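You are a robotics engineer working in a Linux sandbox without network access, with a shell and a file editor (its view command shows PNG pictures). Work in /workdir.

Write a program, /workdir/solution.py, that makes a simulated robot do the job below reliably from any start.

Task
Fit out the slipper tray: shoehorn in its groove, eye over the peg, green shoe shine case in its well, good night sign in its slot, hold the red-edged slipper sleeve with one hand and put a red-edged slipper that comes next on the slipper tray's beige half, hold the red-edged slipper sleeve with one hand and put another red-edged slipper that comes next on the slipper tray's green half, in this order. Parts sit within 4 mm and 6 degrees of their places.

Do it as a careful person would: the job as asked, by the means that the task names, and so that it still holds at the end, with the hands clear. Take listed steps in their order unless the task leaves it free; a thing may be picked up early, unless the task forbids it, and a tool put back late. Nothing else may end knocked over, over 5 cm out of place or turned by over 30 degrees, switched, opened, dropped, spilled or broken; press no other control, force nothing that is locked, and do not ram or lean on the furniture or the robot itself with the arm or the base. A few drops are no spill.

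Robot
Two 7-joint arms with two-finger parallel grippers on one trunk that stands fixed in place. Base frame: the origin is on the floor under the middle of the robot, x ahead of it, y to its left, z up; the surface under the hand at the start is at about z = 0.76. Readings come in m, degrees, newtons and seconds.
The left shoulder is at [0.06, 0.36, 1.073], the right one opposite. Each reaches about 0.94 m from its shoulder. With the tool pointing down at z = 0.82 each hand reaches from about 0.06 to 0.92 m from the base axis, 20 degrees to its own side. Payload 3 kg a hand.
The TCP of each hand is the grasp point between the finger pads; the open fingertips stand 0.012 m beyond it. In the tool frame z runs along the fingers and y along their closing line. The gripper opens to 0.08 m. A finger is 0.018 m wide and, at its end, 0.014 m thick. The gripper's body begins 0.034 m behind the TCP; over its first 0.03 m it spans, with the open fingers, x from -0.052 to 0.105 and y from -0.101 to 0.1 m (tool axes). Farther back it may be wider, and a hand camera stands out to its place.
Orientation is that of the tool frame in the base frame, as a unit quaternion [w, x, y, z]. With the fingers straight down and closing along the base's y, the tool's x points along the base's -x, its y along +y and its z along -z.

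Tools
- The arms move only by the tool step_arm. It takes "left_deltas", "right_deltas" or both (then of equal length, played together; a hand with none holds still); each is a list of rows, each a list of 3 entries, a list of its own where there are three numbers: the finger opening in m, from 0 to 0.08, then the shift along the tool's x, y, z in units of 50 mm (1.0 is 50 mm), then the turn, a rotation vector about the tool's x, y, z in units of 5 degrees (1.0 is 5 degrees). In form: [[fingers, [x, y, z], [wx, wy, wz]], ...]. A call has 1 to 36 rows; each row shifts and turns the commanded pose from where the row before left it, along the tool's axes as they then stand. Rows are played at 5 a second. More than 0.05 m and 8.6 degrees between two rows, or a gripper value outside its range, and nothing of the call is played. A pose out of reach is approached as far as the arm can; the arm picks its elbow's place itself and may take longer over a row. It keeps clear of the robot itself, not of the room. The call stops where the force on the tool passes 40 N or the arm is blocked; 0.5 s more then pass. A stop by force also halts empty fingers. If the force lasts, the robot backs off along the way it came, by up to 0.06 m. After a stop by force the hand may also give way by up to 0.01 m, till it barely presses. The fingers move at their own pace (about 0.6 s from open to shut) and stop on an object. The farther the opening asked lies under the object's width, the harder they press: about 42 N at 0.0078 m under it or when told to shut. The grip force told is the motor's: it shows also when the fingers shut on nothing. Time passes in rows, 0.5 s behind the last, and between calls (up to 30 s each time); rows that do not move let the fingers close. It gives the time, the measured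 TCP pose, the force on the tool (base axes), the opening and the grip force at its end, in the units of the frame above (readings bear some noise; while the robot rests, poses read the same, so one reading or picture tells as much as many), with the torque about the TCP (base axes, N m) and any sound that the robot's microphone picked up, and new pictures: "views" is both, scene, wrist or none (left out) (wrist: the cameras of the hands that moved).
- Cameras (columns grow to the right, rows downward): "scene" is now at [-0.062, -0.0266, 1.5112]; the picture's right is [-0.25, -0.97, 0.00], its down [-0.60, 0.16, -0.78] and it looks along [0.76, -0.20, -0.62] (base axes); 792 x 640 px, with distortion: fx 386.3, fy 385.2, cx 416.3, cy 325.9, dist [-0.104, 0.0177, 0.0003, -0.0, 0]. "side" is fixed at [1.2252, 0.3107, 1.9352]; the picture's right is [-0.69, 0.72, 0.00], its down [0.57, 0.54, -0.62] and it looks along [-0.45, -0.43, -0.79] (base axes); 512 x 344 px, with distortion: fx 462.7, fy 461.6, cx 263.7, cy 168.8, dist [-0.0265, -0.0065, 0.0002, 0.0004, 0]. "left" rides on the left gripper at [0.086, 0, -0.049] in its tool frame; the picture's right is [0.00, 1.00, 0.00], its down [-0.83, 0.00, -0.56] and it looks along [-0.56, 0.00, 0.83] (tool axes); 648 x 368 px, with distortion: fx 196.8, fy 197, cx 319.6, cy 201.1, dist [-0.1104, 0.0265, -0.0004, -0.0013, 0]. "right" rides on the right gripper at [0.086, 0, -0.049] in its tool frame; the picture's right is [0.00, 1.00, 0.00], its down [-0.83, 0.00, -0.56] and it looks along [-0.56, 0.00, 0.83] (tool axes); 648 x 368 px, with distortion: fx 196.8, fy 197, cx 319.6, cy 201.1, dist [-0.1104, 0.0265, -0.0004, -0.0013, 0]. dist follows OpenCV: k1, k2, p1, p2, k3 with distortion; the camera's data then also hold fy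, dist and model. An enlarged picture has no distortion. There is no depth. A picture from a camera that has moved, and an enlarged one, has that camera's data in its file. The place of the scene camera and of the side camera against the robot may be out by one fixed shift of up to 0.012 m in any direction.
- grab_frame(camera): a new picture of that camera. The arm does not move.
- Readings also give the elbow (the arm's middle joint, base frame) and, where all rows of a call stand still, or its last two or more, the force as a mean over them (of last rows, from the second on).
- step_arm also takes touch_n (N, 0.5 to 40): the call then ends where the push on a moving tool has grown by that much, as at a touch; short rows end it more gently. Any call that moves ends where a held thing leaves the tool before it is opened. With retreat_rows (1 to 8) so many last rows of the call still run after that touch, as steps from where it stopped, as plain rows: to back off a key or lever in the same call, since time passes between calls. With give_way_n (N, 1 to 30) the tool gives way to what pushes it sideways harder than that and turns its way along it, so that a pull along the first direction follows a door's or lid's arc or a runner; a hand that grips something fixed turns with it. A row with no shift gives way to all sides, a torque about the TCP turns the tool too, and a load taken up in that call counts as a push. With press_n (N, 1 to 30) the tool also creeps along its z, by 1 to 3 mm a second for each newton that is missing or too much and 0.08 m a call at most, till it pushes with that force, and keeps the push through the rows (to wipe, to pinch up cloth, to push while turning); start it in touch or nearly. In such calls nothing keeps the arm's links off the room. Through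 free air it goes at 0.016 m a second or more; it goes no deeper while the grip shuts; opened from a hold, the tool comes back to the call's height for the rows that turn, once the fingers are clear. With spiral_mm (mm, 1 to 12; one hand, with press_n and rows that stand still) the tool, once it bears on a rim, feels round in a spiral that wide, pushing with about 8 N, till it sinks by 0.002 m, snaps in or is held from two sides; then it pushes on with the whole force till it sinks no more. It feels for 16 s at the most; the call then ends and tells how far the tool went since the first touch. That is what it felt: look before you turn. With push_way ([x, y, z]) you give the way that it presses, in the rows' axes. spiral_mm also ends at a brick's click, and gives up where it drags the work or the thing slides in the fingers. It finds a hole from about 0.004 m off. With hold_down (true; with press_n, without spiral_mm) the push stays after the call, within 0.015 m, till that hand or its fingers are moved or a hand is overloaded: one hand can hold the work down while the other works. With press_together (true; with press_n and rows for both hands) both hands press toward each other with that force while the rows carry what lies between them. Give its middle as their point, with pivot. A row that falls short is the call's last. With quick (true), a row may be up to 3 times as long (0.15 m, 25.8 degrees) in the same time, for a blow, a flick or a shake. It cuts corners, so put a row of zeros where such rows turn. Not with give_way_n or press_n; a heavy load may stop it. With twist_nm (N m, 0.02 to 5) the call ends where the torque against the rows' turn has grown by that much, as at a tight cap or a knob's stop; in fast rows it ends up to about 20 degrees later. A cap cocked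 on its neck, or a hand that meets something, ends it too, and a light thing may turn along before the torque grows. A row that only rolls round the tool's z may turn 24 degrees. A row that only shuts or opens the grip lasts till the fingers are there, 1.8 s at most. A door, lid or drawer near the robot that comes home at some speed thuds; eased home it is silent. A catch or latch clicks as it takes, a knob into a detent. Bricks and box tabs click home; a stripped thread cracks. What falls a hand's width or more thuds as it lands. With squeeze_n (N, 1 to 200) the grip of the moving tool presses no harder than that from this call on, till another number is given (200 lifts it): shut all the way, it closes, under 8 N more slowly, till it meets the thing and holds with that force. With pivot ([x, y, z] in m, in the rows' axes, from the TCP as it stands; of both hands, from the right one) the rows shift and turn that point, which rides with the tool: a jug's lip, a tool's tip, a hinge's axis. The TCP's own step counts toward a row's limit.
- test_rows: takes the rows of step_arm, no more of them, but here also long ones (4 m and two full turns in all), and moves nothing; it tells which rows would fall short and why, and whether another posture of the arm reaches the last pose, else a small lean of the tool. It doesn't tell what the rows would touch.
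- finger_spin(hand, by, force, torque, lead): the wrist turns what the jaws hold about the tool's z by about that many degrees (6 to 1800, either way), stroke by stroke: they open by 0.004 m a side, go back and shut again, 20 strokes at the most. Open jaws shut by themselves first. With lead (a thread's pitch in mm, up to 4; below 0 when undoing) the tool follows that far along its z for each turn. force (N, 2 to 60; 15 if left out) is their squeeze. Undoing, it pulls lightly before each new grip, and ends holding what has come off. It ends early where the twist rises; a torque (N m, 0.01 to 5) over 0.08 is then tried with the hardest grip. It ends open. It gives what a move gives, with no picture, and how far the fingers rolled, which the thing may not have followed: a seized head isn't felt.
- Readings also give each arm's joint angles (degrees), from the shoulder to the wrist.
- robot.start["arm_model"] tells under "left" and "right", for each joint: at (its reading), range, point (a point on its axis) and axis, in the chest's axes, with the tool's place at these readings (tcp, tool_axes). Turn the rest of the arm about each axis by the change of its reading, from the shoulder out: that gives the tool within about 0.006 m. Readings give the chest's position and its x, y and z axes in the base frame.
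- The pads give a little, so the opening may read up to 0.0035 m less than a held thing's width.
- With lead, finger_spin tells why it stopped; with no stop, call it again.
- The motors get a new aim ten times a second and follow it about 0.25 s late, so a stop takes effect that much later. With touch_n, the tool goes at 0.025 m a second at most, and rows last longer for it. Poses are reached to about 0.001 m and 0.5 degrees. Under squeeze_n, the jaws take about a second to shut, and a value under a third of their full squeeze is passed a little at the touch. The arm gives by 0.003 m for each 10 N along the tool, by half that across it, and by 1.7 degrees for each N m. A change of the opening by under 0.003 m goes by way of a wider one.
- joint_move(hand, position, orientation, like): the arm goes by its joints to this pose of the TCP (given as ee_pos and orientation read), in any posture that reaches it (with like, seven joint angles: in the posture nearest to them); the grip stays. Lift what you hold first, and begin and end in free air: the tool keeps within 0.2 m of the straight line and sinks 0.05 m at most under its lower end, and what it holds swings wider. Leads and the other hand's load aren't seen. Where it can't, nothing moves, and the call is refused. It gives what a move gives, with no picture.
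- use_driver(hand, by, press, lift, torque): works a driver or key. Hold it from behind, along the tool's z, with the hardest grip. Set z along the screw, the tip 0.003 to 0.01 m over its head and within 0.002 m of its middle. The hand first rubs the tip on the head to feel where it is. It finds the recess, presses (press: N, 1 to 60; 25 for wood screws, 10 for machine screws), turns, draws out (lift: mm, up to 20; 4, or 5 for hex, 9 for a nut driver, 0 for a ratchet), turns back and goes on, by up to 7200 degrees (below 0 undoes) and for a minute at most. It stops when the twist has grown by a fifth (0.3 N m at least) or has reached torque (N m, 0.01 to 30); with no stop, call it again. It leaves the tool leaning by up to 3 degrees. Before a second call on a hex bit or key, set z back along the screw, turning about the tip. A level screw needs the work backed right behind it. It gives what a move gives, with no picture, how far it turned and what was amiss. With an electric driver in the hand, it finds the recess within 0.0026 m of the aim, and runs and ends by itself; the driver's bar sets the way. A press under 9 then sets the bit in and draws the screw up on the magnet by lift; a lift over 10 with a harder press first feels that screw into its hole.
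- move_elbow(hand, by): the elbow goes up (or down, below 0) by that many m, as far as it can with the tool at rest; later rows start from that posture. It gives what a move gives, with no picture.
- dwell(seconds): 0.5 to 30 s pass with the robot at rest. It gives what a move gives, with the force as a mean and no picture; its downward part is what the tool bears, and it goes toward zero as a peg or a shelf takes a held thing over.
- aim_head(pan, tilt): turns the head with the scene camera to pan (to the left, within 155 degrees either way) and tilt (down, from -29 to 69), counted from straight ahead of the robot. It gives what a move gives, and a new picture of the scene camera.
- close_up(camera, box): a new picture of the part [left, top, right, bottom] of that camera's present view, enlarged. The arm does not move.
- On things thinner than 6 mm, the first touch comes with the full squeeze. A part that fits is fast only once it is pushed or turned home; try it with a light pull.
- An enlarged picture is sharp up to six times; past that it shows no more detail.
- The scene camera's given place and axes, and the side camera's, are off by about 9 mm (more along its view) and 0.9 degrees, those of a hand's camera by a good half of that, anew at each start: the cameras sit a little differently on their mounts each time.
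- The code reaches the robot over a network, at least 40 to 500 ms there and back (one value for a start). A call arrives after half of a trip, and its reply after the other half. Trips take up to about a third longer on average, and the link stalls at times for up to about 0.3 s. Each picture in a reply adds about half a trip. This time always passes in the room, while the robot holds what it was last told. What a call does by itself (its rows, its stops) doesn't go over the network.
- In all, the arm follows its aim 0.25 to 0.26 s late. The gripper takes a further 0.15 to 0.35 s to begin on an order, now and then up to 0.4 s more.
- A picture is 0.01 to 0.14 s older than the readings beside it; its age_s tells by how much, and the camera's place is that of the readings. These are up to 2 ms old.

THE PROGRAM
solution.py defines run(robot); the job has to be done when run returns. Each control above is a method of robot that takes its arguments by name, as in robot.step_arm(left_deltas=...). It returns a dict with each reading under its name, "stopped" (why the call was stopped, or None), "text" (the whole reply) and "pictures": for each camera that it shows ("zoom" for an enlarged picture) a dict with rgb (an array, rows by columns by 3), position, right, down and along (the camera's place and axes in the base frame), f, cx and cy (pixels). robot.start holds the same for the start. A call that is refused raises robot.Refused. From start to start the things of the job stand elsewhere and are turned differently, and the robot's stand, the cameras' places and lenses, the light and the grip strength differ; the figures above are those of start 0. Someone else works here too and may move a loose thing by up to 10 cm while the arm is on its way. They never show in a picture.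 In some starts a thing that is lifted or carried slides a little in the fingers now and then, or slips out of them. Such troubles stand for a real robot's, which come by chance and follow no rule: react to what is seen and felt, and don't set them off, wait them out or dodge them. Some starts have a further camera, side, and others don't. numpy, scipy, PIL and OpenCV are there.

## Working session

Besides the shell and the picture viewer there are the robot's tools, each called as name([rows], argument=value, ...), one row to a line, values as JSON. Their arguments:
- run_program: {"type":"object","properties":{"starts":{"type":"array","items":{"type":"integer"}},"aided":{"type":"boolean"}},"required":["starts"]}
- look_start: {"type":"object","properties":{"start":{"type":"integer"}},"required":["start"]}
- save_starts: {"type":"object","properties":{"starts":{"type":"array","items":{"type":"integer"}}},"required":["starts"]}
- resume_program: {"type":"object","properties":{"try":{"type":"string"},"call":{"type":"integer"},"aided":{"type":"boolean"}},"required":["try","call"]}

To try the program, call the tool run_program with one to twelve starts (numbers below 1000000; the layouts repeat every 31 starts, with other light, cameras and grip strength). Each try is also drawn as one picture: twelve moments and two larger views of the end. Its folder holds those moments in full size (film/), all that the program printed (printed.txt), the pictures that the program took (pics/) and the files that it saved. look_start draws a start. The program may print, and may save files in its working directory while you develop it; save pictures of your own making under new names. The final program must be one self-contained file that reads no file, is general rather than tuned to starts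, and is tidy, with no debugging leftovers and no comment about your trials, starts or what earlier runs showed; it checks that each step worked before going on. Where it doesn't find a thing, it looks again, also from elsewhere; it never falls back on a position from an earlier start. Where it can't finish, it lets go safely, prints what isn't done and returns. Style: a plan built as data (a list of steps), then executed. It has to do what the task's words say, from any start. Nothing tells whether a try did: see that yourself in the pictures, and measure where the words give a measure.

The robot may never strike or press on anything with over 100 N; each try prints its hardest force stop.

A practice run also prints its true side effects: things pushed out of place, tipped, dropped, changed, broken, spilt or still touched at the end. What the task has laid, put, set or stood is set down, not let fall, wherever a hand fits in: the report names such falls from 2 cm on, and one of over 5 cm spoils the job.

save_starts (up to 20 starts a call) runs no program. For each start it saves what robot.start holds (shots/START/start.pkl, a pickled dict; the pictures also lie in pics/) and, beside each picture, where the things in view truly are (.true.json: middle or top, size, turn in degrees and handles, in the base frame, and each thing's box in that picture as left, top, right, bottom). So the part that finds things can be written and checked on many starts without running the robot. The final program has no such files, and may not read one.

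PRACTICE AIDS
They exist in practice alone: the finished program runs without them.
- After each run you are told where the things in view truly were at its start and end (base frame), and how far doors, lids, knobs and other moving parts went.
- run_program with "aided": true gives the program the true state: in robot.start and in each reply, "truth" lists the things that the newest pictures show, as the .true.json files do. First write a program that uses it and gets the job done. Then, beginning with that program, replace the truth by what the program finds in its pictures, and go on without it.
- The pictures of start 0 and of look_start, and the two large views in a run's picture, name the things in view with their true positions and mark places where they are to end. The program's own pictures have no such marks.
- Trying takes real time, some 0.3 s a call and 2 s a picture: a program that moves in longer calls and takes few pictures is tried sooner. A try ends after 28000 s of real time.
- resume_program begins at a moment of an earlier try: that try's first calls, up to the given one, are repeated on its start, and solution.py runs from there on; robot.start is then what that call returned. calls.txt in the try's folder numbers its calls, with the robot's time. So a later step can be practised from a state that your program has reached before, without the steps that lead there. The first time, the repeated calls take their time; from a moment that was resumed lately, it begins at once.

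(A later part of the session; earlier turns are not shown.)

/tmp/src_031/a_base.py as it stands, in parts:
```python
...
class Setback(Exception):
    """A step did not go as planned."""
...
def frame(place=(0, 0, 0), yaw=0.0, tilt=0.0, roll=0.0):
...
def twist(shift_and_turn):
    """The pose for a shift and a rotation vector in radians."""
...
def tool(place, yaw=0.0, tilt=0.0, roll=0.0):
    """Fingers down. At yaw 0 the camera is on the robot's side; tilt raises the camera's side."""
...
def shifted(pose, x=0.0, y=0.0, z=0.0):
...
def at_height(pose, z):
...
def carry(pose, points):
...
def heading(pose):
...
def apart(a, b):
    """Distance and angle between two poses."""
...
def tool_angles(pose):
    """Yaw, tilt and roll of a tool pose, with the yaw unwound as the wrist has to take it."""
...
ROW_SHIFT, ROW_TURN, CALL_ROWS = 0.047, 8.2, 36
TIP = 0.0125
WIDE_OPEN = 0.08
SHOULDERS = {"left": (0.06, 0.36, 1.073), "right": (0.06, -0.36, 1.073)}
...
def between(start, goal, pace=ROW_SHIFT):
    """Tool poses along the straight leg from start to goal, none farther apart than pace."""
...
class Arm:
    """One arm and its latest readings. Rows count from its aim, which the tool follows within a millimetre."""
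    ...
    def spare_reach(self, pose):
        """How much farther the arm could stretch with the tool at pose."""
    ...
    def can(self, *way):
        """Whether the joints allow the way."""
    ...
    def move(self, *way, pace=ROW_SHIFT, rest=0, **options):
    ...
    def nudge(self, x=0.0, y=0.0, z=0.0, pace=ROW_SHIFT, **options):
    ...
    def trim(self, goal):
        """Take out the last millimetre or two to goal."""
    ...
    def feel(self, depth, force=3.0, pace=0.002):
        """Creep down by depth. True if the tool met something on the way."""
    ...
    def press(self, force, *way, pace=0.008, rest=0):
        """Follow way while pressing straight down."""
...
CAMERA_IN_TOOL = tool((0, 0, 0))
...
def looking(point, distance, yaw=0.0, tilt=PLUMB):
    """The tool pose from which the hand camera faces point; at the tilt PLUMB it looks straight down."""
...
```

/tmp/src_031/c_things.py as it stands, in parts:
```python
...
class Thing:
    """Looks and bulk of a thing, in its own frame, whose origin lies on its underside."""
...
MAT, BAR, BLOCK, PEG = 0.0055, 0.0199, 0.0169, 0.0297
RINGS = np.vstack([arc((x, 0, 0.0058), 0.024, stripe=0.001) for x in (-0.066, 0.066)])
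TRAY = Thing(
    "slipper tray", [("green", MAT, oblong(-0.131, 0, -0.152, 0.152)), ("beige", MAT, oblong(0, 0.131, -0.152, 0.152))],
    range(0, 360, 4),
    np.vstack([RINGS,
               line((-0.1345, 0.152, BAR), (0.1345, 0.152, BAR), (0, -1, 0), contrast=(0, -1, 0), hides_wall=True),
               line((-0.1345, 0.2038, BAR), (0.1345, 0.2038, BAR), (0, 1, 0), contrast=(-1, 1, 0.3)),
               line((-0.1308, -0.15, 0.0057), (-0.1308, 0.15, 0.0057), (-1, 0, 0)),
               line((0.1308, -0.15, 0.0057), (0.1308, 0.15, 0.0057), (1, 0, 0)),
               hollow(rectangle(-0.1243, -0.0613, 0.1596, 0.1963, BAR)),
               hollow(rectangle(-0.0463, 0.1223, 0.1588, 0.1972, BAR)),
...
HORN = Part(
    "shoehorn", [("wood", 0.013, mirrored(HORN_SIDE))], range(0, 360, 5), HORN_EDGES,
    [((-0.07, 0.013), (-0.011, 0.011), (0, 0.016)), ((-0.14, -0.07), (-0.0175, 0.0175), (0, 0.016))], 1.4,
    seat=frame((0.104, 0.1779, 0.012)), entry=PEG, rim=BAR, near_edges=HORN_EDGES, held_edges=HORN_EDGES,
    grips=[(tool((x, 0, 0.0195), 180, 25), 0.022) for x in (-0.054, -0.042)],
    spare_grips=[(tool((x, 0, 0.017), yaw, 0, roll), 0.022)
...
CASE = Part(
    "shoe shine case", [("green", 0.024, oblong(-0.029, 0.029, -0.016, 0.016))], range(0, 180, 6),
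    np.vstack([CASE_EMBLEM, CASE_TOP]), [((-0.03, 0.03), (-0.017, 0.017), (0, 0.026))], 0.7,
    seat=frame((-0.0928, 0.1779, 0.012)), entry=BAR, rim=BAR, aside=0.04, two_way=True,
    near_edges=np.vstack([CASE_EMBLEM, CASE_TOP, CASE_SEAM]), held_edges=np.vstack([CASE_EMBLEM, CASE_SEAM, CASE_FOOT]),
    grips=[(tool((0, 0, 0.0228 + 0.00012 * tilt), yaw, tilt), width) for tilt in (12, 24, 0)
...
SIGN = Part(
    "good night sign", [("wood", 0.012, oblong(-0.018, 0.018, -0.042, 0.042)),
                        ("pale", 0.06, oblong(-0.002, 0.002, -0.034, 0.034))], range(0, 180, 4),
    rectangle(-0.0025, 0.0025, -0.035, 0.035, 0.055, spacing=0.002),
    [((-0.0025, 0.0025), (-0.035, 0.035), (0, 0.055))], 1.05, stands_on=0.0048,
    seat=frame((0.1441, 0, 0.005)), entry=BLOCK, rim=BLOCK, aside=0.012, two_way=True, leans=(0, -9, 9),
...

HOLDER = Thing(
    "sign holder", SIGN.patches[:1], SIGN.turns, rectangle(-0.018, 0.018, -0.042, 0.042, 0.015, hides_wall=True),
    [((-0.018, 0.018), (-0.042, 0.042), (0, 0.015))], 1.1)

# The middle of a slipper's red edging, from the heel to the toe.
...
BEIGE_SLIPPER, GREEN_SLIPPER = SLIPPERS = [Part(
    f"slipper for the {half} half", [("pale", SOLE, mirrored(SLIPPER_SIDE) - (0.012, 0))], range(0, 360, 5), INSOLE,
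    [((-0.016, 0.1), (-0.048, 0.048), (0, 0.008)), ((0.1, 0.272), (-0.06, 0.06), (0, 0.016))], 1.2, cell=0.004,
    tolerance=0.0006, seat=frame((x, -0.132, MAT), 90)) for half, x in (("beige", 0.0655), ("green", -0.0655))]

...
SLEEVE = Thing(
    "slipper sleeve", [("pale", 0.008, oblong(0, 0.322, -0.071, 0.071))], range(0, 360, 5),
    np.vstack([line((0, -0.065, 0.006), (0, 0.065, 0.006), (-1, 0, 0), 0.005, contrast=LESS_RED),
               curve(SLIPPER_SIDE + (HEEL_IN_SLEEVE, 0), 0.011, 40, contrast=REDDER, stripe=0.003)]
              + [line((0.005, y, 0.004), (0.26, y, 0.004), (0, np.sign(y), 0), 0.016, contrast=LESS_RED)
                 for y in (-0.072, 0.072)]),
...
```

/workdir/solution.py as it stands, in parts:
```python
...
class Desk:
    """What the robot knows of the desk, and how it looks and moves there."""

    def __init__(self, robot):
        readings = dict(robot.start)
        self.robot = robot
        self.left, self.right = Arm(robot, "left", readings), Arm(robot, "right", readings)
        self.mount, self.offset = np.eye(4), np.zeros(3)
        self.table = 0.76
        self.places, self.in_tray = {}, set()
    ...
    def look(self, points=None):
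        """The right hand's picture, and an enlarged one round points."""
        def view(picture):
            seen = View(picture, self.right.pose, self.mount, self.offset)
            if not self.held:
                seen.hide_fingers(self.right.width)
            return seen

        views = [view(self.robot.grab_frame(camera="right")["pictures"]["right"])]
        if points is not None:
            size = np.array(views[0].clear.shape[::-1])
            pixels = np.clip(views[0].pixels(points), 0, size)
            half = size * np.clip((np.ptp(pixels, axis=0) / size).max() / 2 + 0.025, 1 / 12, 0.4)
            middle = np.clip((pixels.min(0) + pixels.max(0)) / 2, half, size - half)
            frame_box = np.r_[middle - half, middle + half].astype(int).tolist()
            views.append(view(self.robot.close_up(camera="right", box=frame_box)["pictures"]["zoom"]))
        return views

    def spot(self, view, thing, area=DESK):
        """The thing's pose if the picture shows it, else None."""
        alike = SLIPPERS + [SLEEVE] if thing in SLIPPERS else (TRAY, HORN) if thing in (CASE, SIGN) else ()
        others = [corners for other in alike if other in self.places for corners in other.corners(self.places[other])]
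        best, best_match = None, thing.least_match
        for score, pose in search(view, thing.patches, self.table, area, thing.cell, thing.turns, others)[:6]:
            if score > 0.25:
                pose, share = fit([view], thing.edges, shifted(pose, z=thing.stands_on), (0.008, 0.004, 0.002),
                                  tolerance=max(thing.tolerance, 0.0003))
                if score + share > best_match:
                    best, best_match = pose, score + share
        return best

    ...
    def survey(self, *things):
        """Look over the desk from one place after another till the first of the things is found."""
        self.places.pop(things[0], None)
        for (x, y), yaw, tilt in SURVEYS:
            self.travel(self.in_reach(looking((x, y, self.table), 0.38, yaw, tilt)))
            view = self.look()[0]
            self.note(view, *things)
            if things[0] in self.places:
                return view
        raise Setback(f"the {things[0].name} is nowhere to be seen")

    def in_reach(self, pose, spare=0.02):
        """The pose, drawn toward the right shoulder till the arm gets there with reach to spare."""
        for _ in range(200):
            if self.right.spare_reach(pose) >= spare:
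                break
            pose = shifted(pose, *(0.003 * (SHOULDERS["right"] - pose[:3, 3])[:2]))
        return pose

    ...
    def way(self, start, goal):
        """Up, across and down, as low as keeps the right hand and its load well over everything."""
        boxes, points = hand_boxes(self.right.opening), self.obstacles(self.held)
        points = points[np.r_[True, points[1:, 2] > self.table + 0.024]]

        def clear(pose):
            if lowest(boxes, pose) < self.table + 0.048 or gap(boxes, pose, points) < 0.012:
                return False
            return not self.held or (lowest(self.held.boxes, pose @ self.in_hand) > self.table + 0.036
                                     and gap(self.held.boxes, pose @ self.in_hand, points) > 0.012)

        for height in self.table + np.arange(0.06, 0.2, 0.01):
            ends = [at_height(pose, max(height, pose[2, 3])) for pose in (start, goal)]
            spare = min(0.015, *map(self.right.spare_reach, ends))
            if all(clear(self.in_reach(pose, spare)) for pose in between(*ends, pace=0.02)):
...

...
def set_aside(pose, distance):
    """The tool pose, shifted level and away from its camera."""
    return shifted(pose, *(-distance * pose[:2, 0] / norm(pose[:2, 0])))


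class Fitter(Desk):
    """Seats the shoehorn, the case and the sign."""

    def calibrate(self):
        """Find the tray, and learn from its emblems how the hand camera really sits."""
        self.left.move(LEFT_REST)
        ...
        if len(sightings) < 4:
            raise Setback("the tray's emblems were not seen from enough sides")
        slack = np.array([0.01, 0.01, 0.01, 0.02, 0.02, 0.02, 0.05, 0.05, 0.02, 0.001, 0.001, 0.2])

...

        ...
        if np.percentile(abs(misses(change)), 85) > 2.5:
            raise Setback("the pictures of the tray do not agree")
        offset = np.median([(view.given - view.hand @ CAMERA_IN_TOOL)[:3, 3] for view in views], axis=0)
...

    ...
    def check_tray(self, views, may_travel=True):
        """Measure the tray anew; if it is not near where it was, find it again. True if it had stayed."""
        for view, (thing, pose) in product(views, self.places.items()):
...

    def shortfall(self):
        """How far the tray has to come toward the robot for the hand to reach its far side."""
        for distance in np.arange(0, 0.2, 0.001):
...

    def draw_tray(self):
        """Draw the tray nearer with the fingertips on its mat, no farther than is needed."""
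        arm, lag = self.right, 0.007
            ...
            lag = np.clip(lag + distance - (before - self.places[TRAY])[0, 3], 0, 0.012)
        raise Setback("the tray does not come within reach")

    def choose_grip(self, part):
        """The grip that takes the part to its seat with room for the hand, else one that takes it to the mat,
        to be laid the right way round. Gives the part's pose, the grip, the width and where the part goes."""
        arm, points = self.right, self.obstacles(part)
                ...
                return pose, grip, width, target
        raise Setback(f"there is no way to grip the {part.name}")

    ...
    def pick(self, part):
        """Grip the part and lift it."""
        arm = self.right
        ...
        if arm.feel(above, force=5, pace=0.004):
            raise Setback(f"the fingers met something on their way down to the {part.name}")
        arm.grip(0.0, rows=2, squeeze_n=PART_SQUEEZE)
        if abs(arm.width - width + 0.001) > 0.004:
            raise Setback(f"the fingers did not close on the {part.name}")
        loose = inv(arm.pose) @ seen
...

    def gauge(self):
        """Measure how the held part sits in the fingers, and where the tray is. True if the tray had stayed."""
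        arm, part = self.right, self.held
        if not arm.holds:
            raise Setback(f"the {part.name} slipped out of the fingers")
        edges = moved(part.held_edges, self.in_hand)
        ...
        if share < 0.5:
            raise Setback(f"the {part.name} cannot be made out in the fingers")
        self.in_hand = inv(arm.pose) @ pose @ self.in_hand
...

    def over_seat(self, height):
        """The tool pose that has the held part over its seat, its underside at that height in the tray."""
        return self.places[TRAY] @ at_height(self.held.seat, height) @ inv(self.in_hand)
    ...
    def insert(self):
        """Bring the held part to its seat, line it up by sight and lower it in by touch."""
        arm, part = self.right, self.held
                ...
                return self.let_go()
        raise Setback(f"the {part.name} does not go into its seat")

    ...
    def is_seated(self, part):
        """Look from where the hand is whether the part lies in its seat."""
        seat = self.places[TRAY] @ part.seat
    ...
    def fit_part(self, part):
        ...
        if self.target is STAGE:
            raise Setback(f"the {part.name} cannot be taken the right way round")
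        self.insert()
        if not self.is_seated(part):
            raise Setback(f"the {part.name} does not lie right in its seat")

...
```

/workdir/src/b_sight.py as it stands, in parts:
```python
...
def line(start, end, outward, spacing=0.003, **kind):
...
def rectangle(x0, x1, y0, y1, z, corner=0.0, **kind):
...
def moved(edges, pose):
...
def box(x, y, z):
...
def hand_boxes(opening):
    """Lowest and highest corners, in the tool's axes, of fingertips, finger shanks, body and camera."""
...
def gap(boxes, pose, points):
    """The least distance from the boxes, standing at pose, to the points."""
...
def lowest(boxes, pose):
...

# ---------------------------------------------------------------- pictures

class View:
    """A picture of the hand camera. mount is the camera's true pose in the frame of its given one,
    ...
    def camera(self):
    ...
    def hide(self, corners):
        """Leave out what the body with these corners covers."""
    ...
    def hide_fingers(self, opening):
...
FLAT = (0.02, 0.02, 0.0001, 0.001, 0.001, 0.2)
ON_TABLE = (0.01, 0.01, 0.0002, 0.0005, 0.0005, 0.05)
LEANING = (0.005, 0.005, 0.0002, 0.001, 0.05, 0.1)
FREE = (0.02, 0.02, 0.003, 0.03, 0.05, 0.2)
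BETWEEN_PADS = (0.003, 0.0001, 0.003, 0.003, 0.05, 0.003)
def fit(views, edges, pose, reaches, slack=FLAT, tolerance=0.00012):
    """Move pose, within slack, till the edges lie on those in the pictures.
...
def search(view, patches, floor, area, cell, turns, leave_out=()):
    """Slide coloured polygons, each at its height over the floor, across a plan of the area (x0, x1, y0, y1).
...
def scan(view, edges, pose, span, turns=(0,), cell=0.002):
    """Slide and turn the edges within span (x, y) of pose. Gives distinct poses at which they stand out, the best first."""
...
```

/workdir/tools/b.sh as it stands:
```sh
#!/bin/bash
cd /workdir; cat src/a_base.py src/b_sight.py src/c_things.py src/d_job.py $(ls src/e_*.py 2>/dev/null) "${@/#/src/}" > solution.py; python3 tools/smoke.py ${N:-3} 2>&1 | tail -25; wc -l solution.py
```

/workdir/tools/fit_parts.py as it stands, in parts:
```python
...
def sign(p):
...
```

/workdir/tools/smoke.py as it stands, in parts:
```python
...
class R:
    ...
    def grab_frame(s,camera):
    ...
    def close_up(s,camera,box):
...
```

```bash
cd /workdir && cp -r src /tmp/src_pre032 && python3 - <<'EOF'
import re
p='src/c_things.py'; s=open(p).read()
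s=s.replace('''               line((-0.1308, -0.15, 0.0057), (-0.1308, 0.15, 0.0057), (-1, 0, 0)),
               line((0.1308, -0.15, 0.0057), (0.1308, 0.15, 0.0057), (1, 0, 0)),
''','''               line((-0.1305, -0.15, 0.0057), (-0.1305, 0.15, 0.0057), (-1, 0, 0), hides_wall=True),
               line((0.1308, -0.15, 0.0057), (0.1308, 0.15, 0.0057), (1, 0, 0), hides_wall=True),
               line((-0.13, -0.1518, 0.0057), (0.13, -0.1518, 0.0057), (0, -1, 0), hides_wall=True),
''')
s=s.replace('''    rectangle(-0.0025, 0.0025, -0.035, 0.035, 0.055, spacing=0.002),
    [((-0.0025, 0.0025), (-0.035, 0.035), (0, 0.055))], 1.05, stands_on=0.0048,''','''    np.vstack([rectangle(-0.0025, 0.0025, -0.035, 0.035, 0.055, spacing=0.002),
               rectangle(-0.018, 0.018, -0.042, 0.042, 0.0102, hides_wall=True)]),
    [((-0.0025, 0.0025), (-0.035, 0.035), (0, 0.055))], 1.08, stands_on=0.0048,''')
s=s.replace('''HOLDER = Thing(
    "sign holder", SIGN.patches[:1], SIGN.turns, rectangle(-0.018, 0.018, -0.042, 0.042, 0.015, hides_wall=True),
    [((-0.018, 0.018), (-0.042, 0.042), (0, 0.015))], 1.1)
''','''PARTS = [HORN, CASE, SIGN]
HOLDER = Thing(
    "sign holder", SIGN.patches[:1], SIGN.turns, rectangle(-0.018, 0.018, -0.042, 0.042, 0.015, hides_wall=True),
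    [((-0.018, 0.018), (-0.042, 0.042), (0, 0.015))], 1.1)
''')
s=s.replace('''    [((-0.016, 0.1), (-0.048, 0.048), (0, 0.008)), ((0.1, 0.272), (-0.06, 0.06), (0, 0.016))], 1.2, cell=0.004,
''','''    [((-0.016, 0.1), (-0.048, 0.048), (0, 0.008)), ((0.1, 0.25), (-0.06, 0.06), (0, 0.016)),
     ((0.25, 0.272), (-0.04, 0.04), (0, 0.014))], 1.2, cell=0.004,
''')
open(p,'w').write(s)
EOF
cat > src/d_job.py <<'EOF'


# ---------------------------------------------------------------- looking and moving about

DESK = (0.36, 1.06, -0.66, 0.55)
SURVEYS = [((0.68, -0.2), 0, 22), ((0.62, -0.42), 0, 25), ((0.62, 0.05), 25, 15), ((0.6, -0.15), 90, 25),
           ((0.6, 0.15), -90, 42), ((0.85, -0.25), 0, 0)]
LEFT_REST, RIGHT_REST = tool((0.5, 0.47, 1.08)), tool((0.52, -0.36, 1.02), 90)
HALF_TURN = frame(yaw=180)


class Desk:
    """What the robot knows of the desk, and how it looks and moves there."""

    def __init__(self, robot):
        readings = dict(robot.start)
        self.robot = robot
        self.left, self.right = Arm(robot, "left", readings), Arm(robot, "right", readings)
        self.mount, self.offset = np.eye(4), np.zeros(3)
        self.table = 0.76
        self.places, self.in_tray = {}, set()
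        self.held, self.in_hand, self.target = None, None, None

    def look(self, points=None):
        """The right hand's picture, and an enlarged one round points."""
        def view(picture):
            seen = View(picture, self.right.pose, self.mount, self.offset)
            if not self.held:
                seen.hide_fingers(self.right.width)
            return seen

        views = [view(self.robot.grab_frame(camera="right")["pictures"]["right"])]
        if points is not None:
            size = np.array(views[0].clear.shape[::-1])
            pixels = np.clip(views[0].pixels(points), 0, size)
            half = size * np.clip((np.ptp(pixels, axis=0) / size).max() / 2 + 0.025, 1 / 12, 0.4)
            middle = np.clip((pixels.min(0) + pixels.max(0)) / 2, half, size - half)
            frame_box = np.r_[middle - half, middle + half].astype(int).tolist()
            views.append(view(self.robot.close_up(camera="right", box=frame_box)["pictures"]["zoom"]))
        return views

    def spot(self, view, thing):
        """The thing's pose if the picture shows it, else None."""
        alike = SLIPPERS + [SLEEVE] if thing in SLIPPERS else (TRAY, HORN) if thing in (CASE, SIGN) else ()
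        others = [corners for other in alike if other in self.places for corners in other.corners(self.places[other])]
        best, best_match = None, thing.least_match
        for score, pose in search(view, thing.patches, self.table, DESK, thing.cell, thing.turns, others)[:6]:
            if score > 0.25:
                pose, share = fit([view], thing.edges, shifted(pose, z=thing.stands_on), (0.008, 0.004, 0.002),
                                  tolerance=max(thing.tolerance, 0.0003))
                if score + share > best_match:
                    best, best_match = pose, score + share
        return best

    def remember(self, thing, pose):
        """What lies in the tray moves with it, and the holder stands under the sign till that is taken."""
        if thing is TRAY:
            pose = frame((*pose[:2, 3], self.table), heading(pose))
            for content in self.in_tray:
                self.places[content] = pose @ inv(self.places[TRAY]) @ self.places[content]
        if thing is SIGN and SIGN not in self.in_tray:
            self.places[HOLDER] = frame((*pose[:2, 3], self.table), heading(pose))
        self.places[thing] = pose

    def note(self, view, *things):
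        """Remember the things that the picture shows. Gives the others."""
        missing = []
        for thing in things:
            pose = self.spot(view, thing)
            if pose is None:
                missing.append(thing)
            else:
                self.in_tray.discard(thing)
                self.remember(thing, pose)
        return missing

    def survey(self, *things):
        """Look over the desk from one place after another till all the things have been seen."""
        for (x, y), yaw, tilt in SURVEYS:
            goal = self.in_reach(looking((x, y, self.table), 0.38, yaw, tilt))
            if self.left.holds and not self.right.can(*self.way(self.right.aim, goal)):
                continue
            self.travel(goal)
            view = self.look()[0]
            things = self.note(view, *things)
            if not things:
                return view
        raise Setback(f"the {things[0].name} is nowhere to be seen")

    def in_reach(self, pose, spare=0.02):
        """The pose, drawn toward the right shoulder till the arm gets there with reach to spare."""
        for _ in range(200):
            if self.right.spare_reach(pose) >= spare:
                break
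            pose = shifted(pose, *(0.003 * (SHOULDERS["right"] - pose[:3, 3])[:2]))
        return pose

    def obstacles(self, *but, over=-1.0):
        """Points all over the known things, as far as they are more than over above the desk."""
        points = [thing.points(pose) for thing, pose in self.places.items() if thing not in but]
        return np.vstack([np.zeros((1, 3))] + [some[some[:, 2] > self.table + over] for some in points])

    def way(self, start, goal):
        """Up, across and down, as low as keeps the right hand and its load well over everything."""
        boxes, points = hand_boxes(self.right.opening), self.obstacles(self.held, over=0.024)

        def clear(pose):
            if lowest(boxes, pose) < self.table + 0.048 or gap(boxes, pose, points) < 0.012:
                return False
            return not self.held or (lowest(self.held.boxes, pose @ self.in_hand) > self.table + 0.036
                                     and gap(self.held.boxes, pose @ self.in_hand, points) > 0.012)

        for height in self.table + np.arange(0.06, 0.2, 0.01):
            ends = [at_height(pose, max(height, pose[2, 3])) for pose in (start, goal)]
            spare = min(0.015, *map(self.right.spare_reach, ends))
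            if all(clear(self.in_reach(pose, spare)) for pose in between(*ends, pace=0.02)):
                break
        up = [ends[0]] if height > start[2, 3] else []
        down = [goal] if height > goal[2, 3] else []
        return up + [self.in_reach(pose, spare) for pose in between(*ends, pace=0.9 * ROW_SHIFT)] + down

    def travel(self, goal, **options):
        self.right.move(*self.way(self.right.aim, goal), **options)


# ---------------------------------------------------------------- the tray and its parts

CALIBRATION_VIEWS = [(0, 0, 0.24), (90, 10, 0.25), (135, 42, 0.22), (180, 26, 0.2)]
CLOSING_IN = (0.005, 0.003, 0.0015, 0.001)
PART_SQUEEZE = 35
STAGE = frame((-0.066, -0.07, MAT), -90)
FAR_REACHES = [HORN.seat @ HORN.grips[0][0], SIGN.seat @ SIGN.grips[0][0], BEIGE_SLIPPER.seat @ tool((0, 0, TIP), roll=-1.5)]


def set_aside(pose, distance):
    """The tool pose, shifted level and away from its camera."""
    return shifted(pose, *(-distance * pose[:2, 0] / norm(pose[:2, 0])))


def best_of(fits, enough):
    """The first of the (pose, share) fits whose share is enough, else the best."""
    best = None, -1.0
    for pose, share in fits:
        if share > enough:
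            return pose, share
        best = max(best, (pose, share), key=lambda result: result[1])
    return best


class Fitter(Desk):
    """Seats the shoehorn, the case and the sign."""

    def calibrate(self):
        """Find the tray, and learn from its emblems how the hand camera really sits."""
        self.left.move(LEFT_REST)
        views = [self.survey(TRAY)]
        tray = self.places[TRAY]
        for yaw, tilt, distance in CALIBRATION_VIEWS:
            self.travel(self.in_reach(looking(carry(tray, (-0.015, 0, 0)), distance, yaw, tilt)), rest=1)
            views += self.look()
        sightings = {}
        for view in views:
            pose = self.spot(view, TRAY)
            if pose is not None and apart(pose, tray)[0] < 0.035:
                pose, _ = fit([view], RINGS, pose, (0.009, 0.005, 0.002), (0.02, 0.02, 0.01, 0.02, 0.02, 0.1))
                sightings[view] = view.edges(RINGS, pose, 0.0015)
        if len(sightings) < 4:
            raise Setback("the tray's emblems were not seen from enough sides")
        slack = np.array([0.01, 0.01, 0.01, 0.02, 0.02, 0.02, 0.05, 0.05, 0.02, 0.001, 0.001, 0.2])

        def misses(change):
            for view in sightings:
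                view.mount = twist((change * slack)[:6])
            pose = tray @ twist((change * slack)[6:])
            return np.concatenate([view.misses(seen, pose)[seen[4]] for view, seen in sightings.items()])

        change = least_squares(lambda c: np.r_[misses(c), c], np.zeros(12), loss="soft_l1").x
        if np.percentile(abs(misses(change)), 85) > 2.5:
            raise Setback("the pictures of the tray do not agree")
        offset = np.median([(view.given - view.hand @ CAMERA_IN_TOOL)[:3, 3] for view in views], axis=0)
        self.mount, self.offset = twist((change * slack)[:6]), self.offset + offset
        tray = shifted(tray @ twist((change * slack)[6:]), *-offset)
        self.table = tray[2, 3]
        self.remember(TRAY, tray)
        views[0].mount, views[0].given = self.mount, shifted(views[0].given, *-offset)
        self.note(views[0], *PARTS, SLEEVE)

    def find_things(self):
        missing = [thing for thing in PARTS + [SLEEVE] if thing not in self.places]
        if missing:
            self.survey(*missing)

    def check_tray(self, views):
        """Measure the tray anew; if it is not near where it was, find it again. True if it had stayed."""
        for view, (thing, pose) in product(views, self.places.items()):
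            for corners in thing.corners(pose) if thing is not TRAY else ():
                view.hide(corners)

        def fits(known):
            yield fit(views, TRAY.edges, known, CLOSING_IN[2:], ON_TABLE)
            for guess in [known] + scan(views[0], TRAY.edges, known, (0.03, 0.03), (-3, 0, 3))[:3]:
                yield fit(views, TRAY.edges, guess, (0.004, 0.002, 0.001), ON_TABLE)

        pose, share = best_of(fits(self.places[TRAY]), 0.75)
        if share < 0.62:
            self.survey(TRAY)
        else:
            self.remember(TRAY, pose)
        return share >= 0.62

    def shortfall(self):
        """How far the tray has to come toward the robot for the hand to reach its far side."""
        for distance in np.arange(0, 0.2, 0.001):
            tray = shifted(self.places[TRAY], x=-distance)
            if all(self.right.spare_reach(tray @ pose) > 0.009 for pose in FAR_REACHES):
                break
        return distance

    def shove(self):
        """Reckon where the drawn tray has pushed what lay in its path. Gives those parts."""
        pushed = set()
        for part in set(PARTS) & set(self.places) - self.in_tray:
            foot = HOLDER if part is SIGN else part
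            while gap(TRAY.boxes, self.places[TRAY], foot.points(shifted(self.places[foot], z=0.001))) < 0:
                self.remember(part, shifted(self.places[part], x=-0.002))
                pushed.add(part)
        return pushed

    def draw_tray(self):
        """Draw the tray nearer with the fingertips on its mat, no farther than is needed."""
        arm, lag, pushed = self.right, 0.004, set()
        for _ in range(5):
            if self.shortfall() < 0.005:
                break
            spot = self.places[TRAY] @ tool((-0.035, 0.033, MAT + TIP + 0.002), 180, 12)
            arm.opening = 0.0
            self.travel(shifted(spot, z=0.045))
            if not self.check_tray(self.look()):
                continue
            before, distance = self.places[TRAY], self.shortfall()
            arm.move(shifted(spot, z=0.005))
            arm.feel(0.008)
            arm.press(5, rest=2)
            arm.press(5, shifted(arm.pose, x=-distance - lag))
            arm.nudge(z=0.08)
            self.remember(TRAY, shifted(before, x=-distance))
            self.check_tray(self.look())
            pushed |= self.shove()
            lag = np.clip(lag + distance - (before - self.places[TRAY])[0, 3], 0, 0.012)
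        else:
            raise Setback("the tray does not come within reach")
        for part in pushed:
            self.locate(part)

    def choose_grip(self, part):
        """The grip that takes the part to its seat with room for the hand, else one that takes it to the mat,
        to be laid the right way round. Gives the part's pose, the grip, the width and where the part goes, or None."""
        arm, points = self.right, self.obstacles(part)
        poses = [self.places[part]] + [self.places[part] @ HALF_TURN] * part.two_way
        options = []
        for grips, target, extra in ((part.grips, part.seat, 0), (part.spare_grips, STAGE, 100)):
            for pose, (rank, (grip, width)) in product(poses, enumerate(grips)):
                start, end = pose @ grip, self.places[TRAY] @ target @ grip
                boxes = hand_boxes(min(width + 0.014, WIDE_OPEN))
                room = min([gap(boxes, shifted(start, z=z), points) for z in (0, 0.015, 0.03)]
                           + [gap(boxes[4:], end, points)])
                turning = abs(tool_angles(start)[0] - tool_angles(end)[0])
                spare = min(map(arm.spare_reach, (start, end, set_aside(shifted(end, z=0.03), part.aside))))
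                if spare > 0.002 and room > -0.002:
                    cost = extra + 0.3 * rank + turning / 90 + 300 * max(0, 0.008 - room) + 200 * (room < 0.002)
                    cost += 100 * max(0, 0.02 - spare)
                    options.append((cost, pose, grip, width, target))
        for _, pose, grip, width, target in sorted(options, key=lambda option: option[0])[:12]:
            start, end = pose @ grip, self.places[TRAY] @ target @ grip
            if arm.can(*self.way(arm.pose, start), shifted(start, z=0.05), shifted(end, z=0.04), end):
                return pose, grip, width, target
        return None

    def examine(self, views, part, expected):
        """The pose of a part that lies not far from the expected one in pictures from close by, else None."""
        def fits(guess):
            top = frame((guess @ part.top)[:3, 3], heading(guess))
            for lean in part.leans:
                yield fit(views, part.near_edges, top @ frame(tilt=lean) @ inv(part.top), CLOSING_IN,
                          LEANING if part is SIGN else FLAT)

        pose, share = best_of(fits(expected), 0.72)
        if share > 0.72:
            return pose
        guesses = scan(views[0], part.near_edges, expected, (0.04, 0.04), range(-24, 25, 6))[:3]
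        pose, share = best_of((result for guess in guesses for result in fits(guess)), 0.6)
        if share < 0.6:
            pose, share = best_of((fit(views, part.near_edges, guess, CLOSING_IN, FREE) for guess in [expected] + guesses), 0.72)
        return pose if share > 0.6 else None

    def locate(self, part):
        """Bring the open hand over the part and measure how it lies. Gives the grip and its width."""
        for _ in range(5):
            choice = self.choose_grip(part)
            if choice is None:
                self.survey(part, *(other for other in PARTS if other is not part and other not in self.in_tray))
                continue
            pose, grip, width, self.target = choice
            self.right.opening = min(width + 0.014, WIDE_OPEN)
            self.travel(shifted(pose @ grip, z=0.05))
            views = self.look(carry(pose, part.near_edges[:, :3]))
            seen = self.examine(views, part, pose)
            if seen is None:
                if self.note(views[0], part):
                    self.survey(part)
                continue
            self.remember(part, seen)
            if apart(seen @ grip, pose @ grip)[0] < 0.006 and abs(heading(inv(seen) @ pose)) < 5:
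                return grip, width
        raise Setback(f"there is no way to grip the {part.name}")

    def pick(self, part):
        """Grip the part and lift it."""
        arm = self.right
        grip, width = self.locate(part)
        seen = self.places[part]
        goal = seen @ grip
        above = min(0.04, seen[2, 3] + part.height + 0.003 - lowest(hand_boxes(arm.opening), goal))
        arm.move(shifted(goal, z=above))
        if arm.feel(above, force=5, pace=0.004):
            raise Setback(f"the fingers met something on their way down to the {part.name}")
        arm.grip(0.0, rows=2, squeeze_n=PART_SQUEEZE)
        if abs(arm.width - width + 0.001) > 0.004:
            raise Setback(f"the fingers did not close on the {part.name}")
        loose = inv(arm.pose) @ seen
        self.held, self.in_hand = part, shifted(loose, y=-loose[1, 3])
        del self.places[part]
        self.in_tray.discard(part)
        arm.nudge(z=0.016, pace=0.008)

    def lose(self):
        """Reckon where the part that has left the fingers has come down: on the tray, in the holder or on the desk."""
        part, pose = self.held, self.right.pose @ self.in_hand
        middle = carry(pose, part.boxes.mean((0, 1)))
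        x, y, _ = carry(inv(self.places[TRAY]), middle)
        floor = part.stands_on
        if abs(x) < 0.135 and -0.152 < y < 0.204:
            floor = MAT if y < 0.152 else BAR
            self.in_tray.add(part)
        self.places[part] = frame((*pose[:2, 3], self.table + floor), heading(pose))
        self.held = None

    def gauge(self):
        """Measure how the held part sits in the fingers, and where the tray is. True if the tray had stayed."""
        arm, part = self.right, self.held
        if not arm.holds:
            raise Setback(f"the {part.name} slipped out of the fingers")
        edges = moved(part.held_edges, self.in_hand)
        opening = carry(self.places[TRAY] @ part.seat, box(*part.solids[0][:2], (part.rim - part.seat[2, 3],)))
        views = self.look(np.vstack([carry(arm.pose, edges[:, :3]), opening]))
        pose, share = best_of((fit(views, edges, shifted(arm.pose, z=-slid), CLOSING_IN, BETWEEN_PADS)
                               for slid in np.arange(0, 0.026, 0.005)), 0.75)
        if share < 0.5:
            raise Setback(f"the {part.name} cannot be made out in the fingers")
        self.in_hand = inv(arm.pose) @ pose @ self.in_hand
        for view, corners in product(views, part.corners(arm.pose @ self.in_hand)):
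            view.hide(corners)
            view.hide_fingers(arm.width)
        return self.check_tray(views)

    def over_seat(self, height):
        """The tool pose that has the held part over its seat, its underside at that height in the tray."""
        return self.places[TRAY] @ at_height(self.held.seat, height) @ inv(self.in_hand)

    def let_go(self):
        arm, part = self.right, self.held
        self.places[part] = arm.pose @ self.in_hand
        self.in_tray.add(part)
        arm.grip(min(arm.width + 0.009, WIDE_OPEN), rows=2)
        self.held = None
        arm.nudge(z=0.04, pace=0.015)

    def shift_over(self, goal, **options):
        """A short move that goes sideways at the higher of its two heights."""
        height = max(goal[2, 3], self.right.aim[2, 3])
        self.right.move(at_height(self.right.aim, height), at_height(goal, height), goal, **options)

    def insert(self):
        """Bring the held part to its seat, line it up by sight and lower it in by touch."""
        arm, part = self.right, self.held
        for _ in range(8):
            hover = set_aside(self.over_seat(PEG + 0.009), part.aside)
            if apart(arm.pose, hover)[0] > 0.06:
                self.travel(hover, rest=1)
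            else:
                self.shift_over(hover, pace=0.012, rest=1)
            if not self.gauge():
                continue
            goal = self.over_seat(part.entry + 0.002)
            self.shift_over(goal, pace=0.01)
            arm.trim(goal)
            fingers_low = goal[2, 3] - lowest(hand_boxes(arm.width), goal) + self.table + part.rim + 0.0005
            home = max(self.over_seat(part.seat[2, 3] - 0.001)[2, 3], fingers_low)
            arm.feel(goal[2, 3] - home, pace=0.0015)
            if arm.pose[2, 3] < home + 0.0035:
                return self.let_go()
        raise Setback(f"the {part.name} does not go into its seat")

    def lay_down(self):
        arm = self.right
        self.travel(shifted(self.places[TRAY] @ STAGE @ inv(self.in_hand), z=0.012))
        arm.feel(0.013)
        self.let_go()

    def is_seated(self, part):
        """Look from where the hand is whether the part lies in its seat."""
        seat = self.places[TRAY] @ part.seat
        views = self.look(carry(seat, part.near_edges[:, :3]))
        pose, share = fit(views, part.near_edges, seat, CLOSING_IN, FREE)
        self.places[part] = pose
        self.check_tray(views)
        distance, angle = apart(self.places[TRAY] @ part.seat @ part.top, pose @ part.top)
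        self.places[part] = pose
        return share > 0.6 and distance < 0.0035 and angle < 5

    def fit_part(self, part):
        if not self.held:
            self.draw_tray()
            self.pick(part)
        if self.target is STAGE:
            self.lay_down()
            self.pick(part)
        if self.target is STAGE:
            raise Setback(f"the {part.name} cannot be taken the right way round")
        self.insert()
        if not self.is_seated(part):
            raise Setback(f"the {part.name} does not lie right in its seat")
EOF
```

```text
(no output)
```

```bash
cd /workdir && wc -l src/c_things.py src/d_job.py && tail -5 src/d_job.py && diff /tmp/src_pre032/c_things.py src/c_things.py | head -40
```

```text
  143 src/c_things.py
  432 src/d_job.py
  575 total
        if self.target is STAGE:
            raise Setback(f"the {part.name} cannot be taken the right way round")
        self.insert()
        if not self.is_seated(part):
            raise Setback(f"the {part.name} does not lie right in its seat")
63,64c63,65
<                line((-0.1308, -0.15, 0.0057), (-0.1308, 0.15, 0.0057), (-1, 0, 0)),
<                line((0.1308, -0.15, 0.0057), (0.1308, 0.15, 0.0057), (1, 0, 0)),
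---
>                line((-0.1305, -0.15, 0.0057), (-0.1305, 0.15, 0.0057), (-1, 0, 0), hides_wall=True),
>                line((0.1308, -0.15, 0.0057), (0.1308, 0.15, 0.0057), (1, 0, 0), hides_wall=True),
>                line((-0.13, -0.1518, 0.0057), (0.13, -0.1518, 0.0057), (0, -1, 0), hides_wall=True),
102,103c103,105
<     rectangle(-0.0025, 0.0025, -0.035, 0.035, 0.055, spacing=0.002),
<     [((-0.0025, 0.0025), (-0.035, 0.035), (0, 0.055))], 1.05, stands_on=0.0048,
---
>     np.vstack([rectangle(-0.0025, 0.0025, -0.035, 0.035, 0.055, spacing=0.002),
>                rectangle(-0.018, 0.018, -0.042, 0.042, 0.0102, hides_wall=True)]),
>     [((-0.0025, 0.0025), (-0.035, 0.035), (0, 0.055))], 1.08, stands_on=0.0048,
108a111
> PARTS = [HORN, CASE, SIGN]
126c129,130
<     [((-0.016, 0.1), (-0.048, 0.048), (0, 0.008)), ((0.1, 0.272), (-0.06, 0.06), (0, 0.016))], 1.2, cell=0.004,
---
>     [((-0.016, 0.1), (-0.048, 0.048), (0, 0.008)), ((0.1, 0.25), (-0.06, 0.06), (0, 0.016)),
>      ((0.25, 0.272), (-0.04, 0.04), (0, 0.014))], 1.2, cell=0.004,
```

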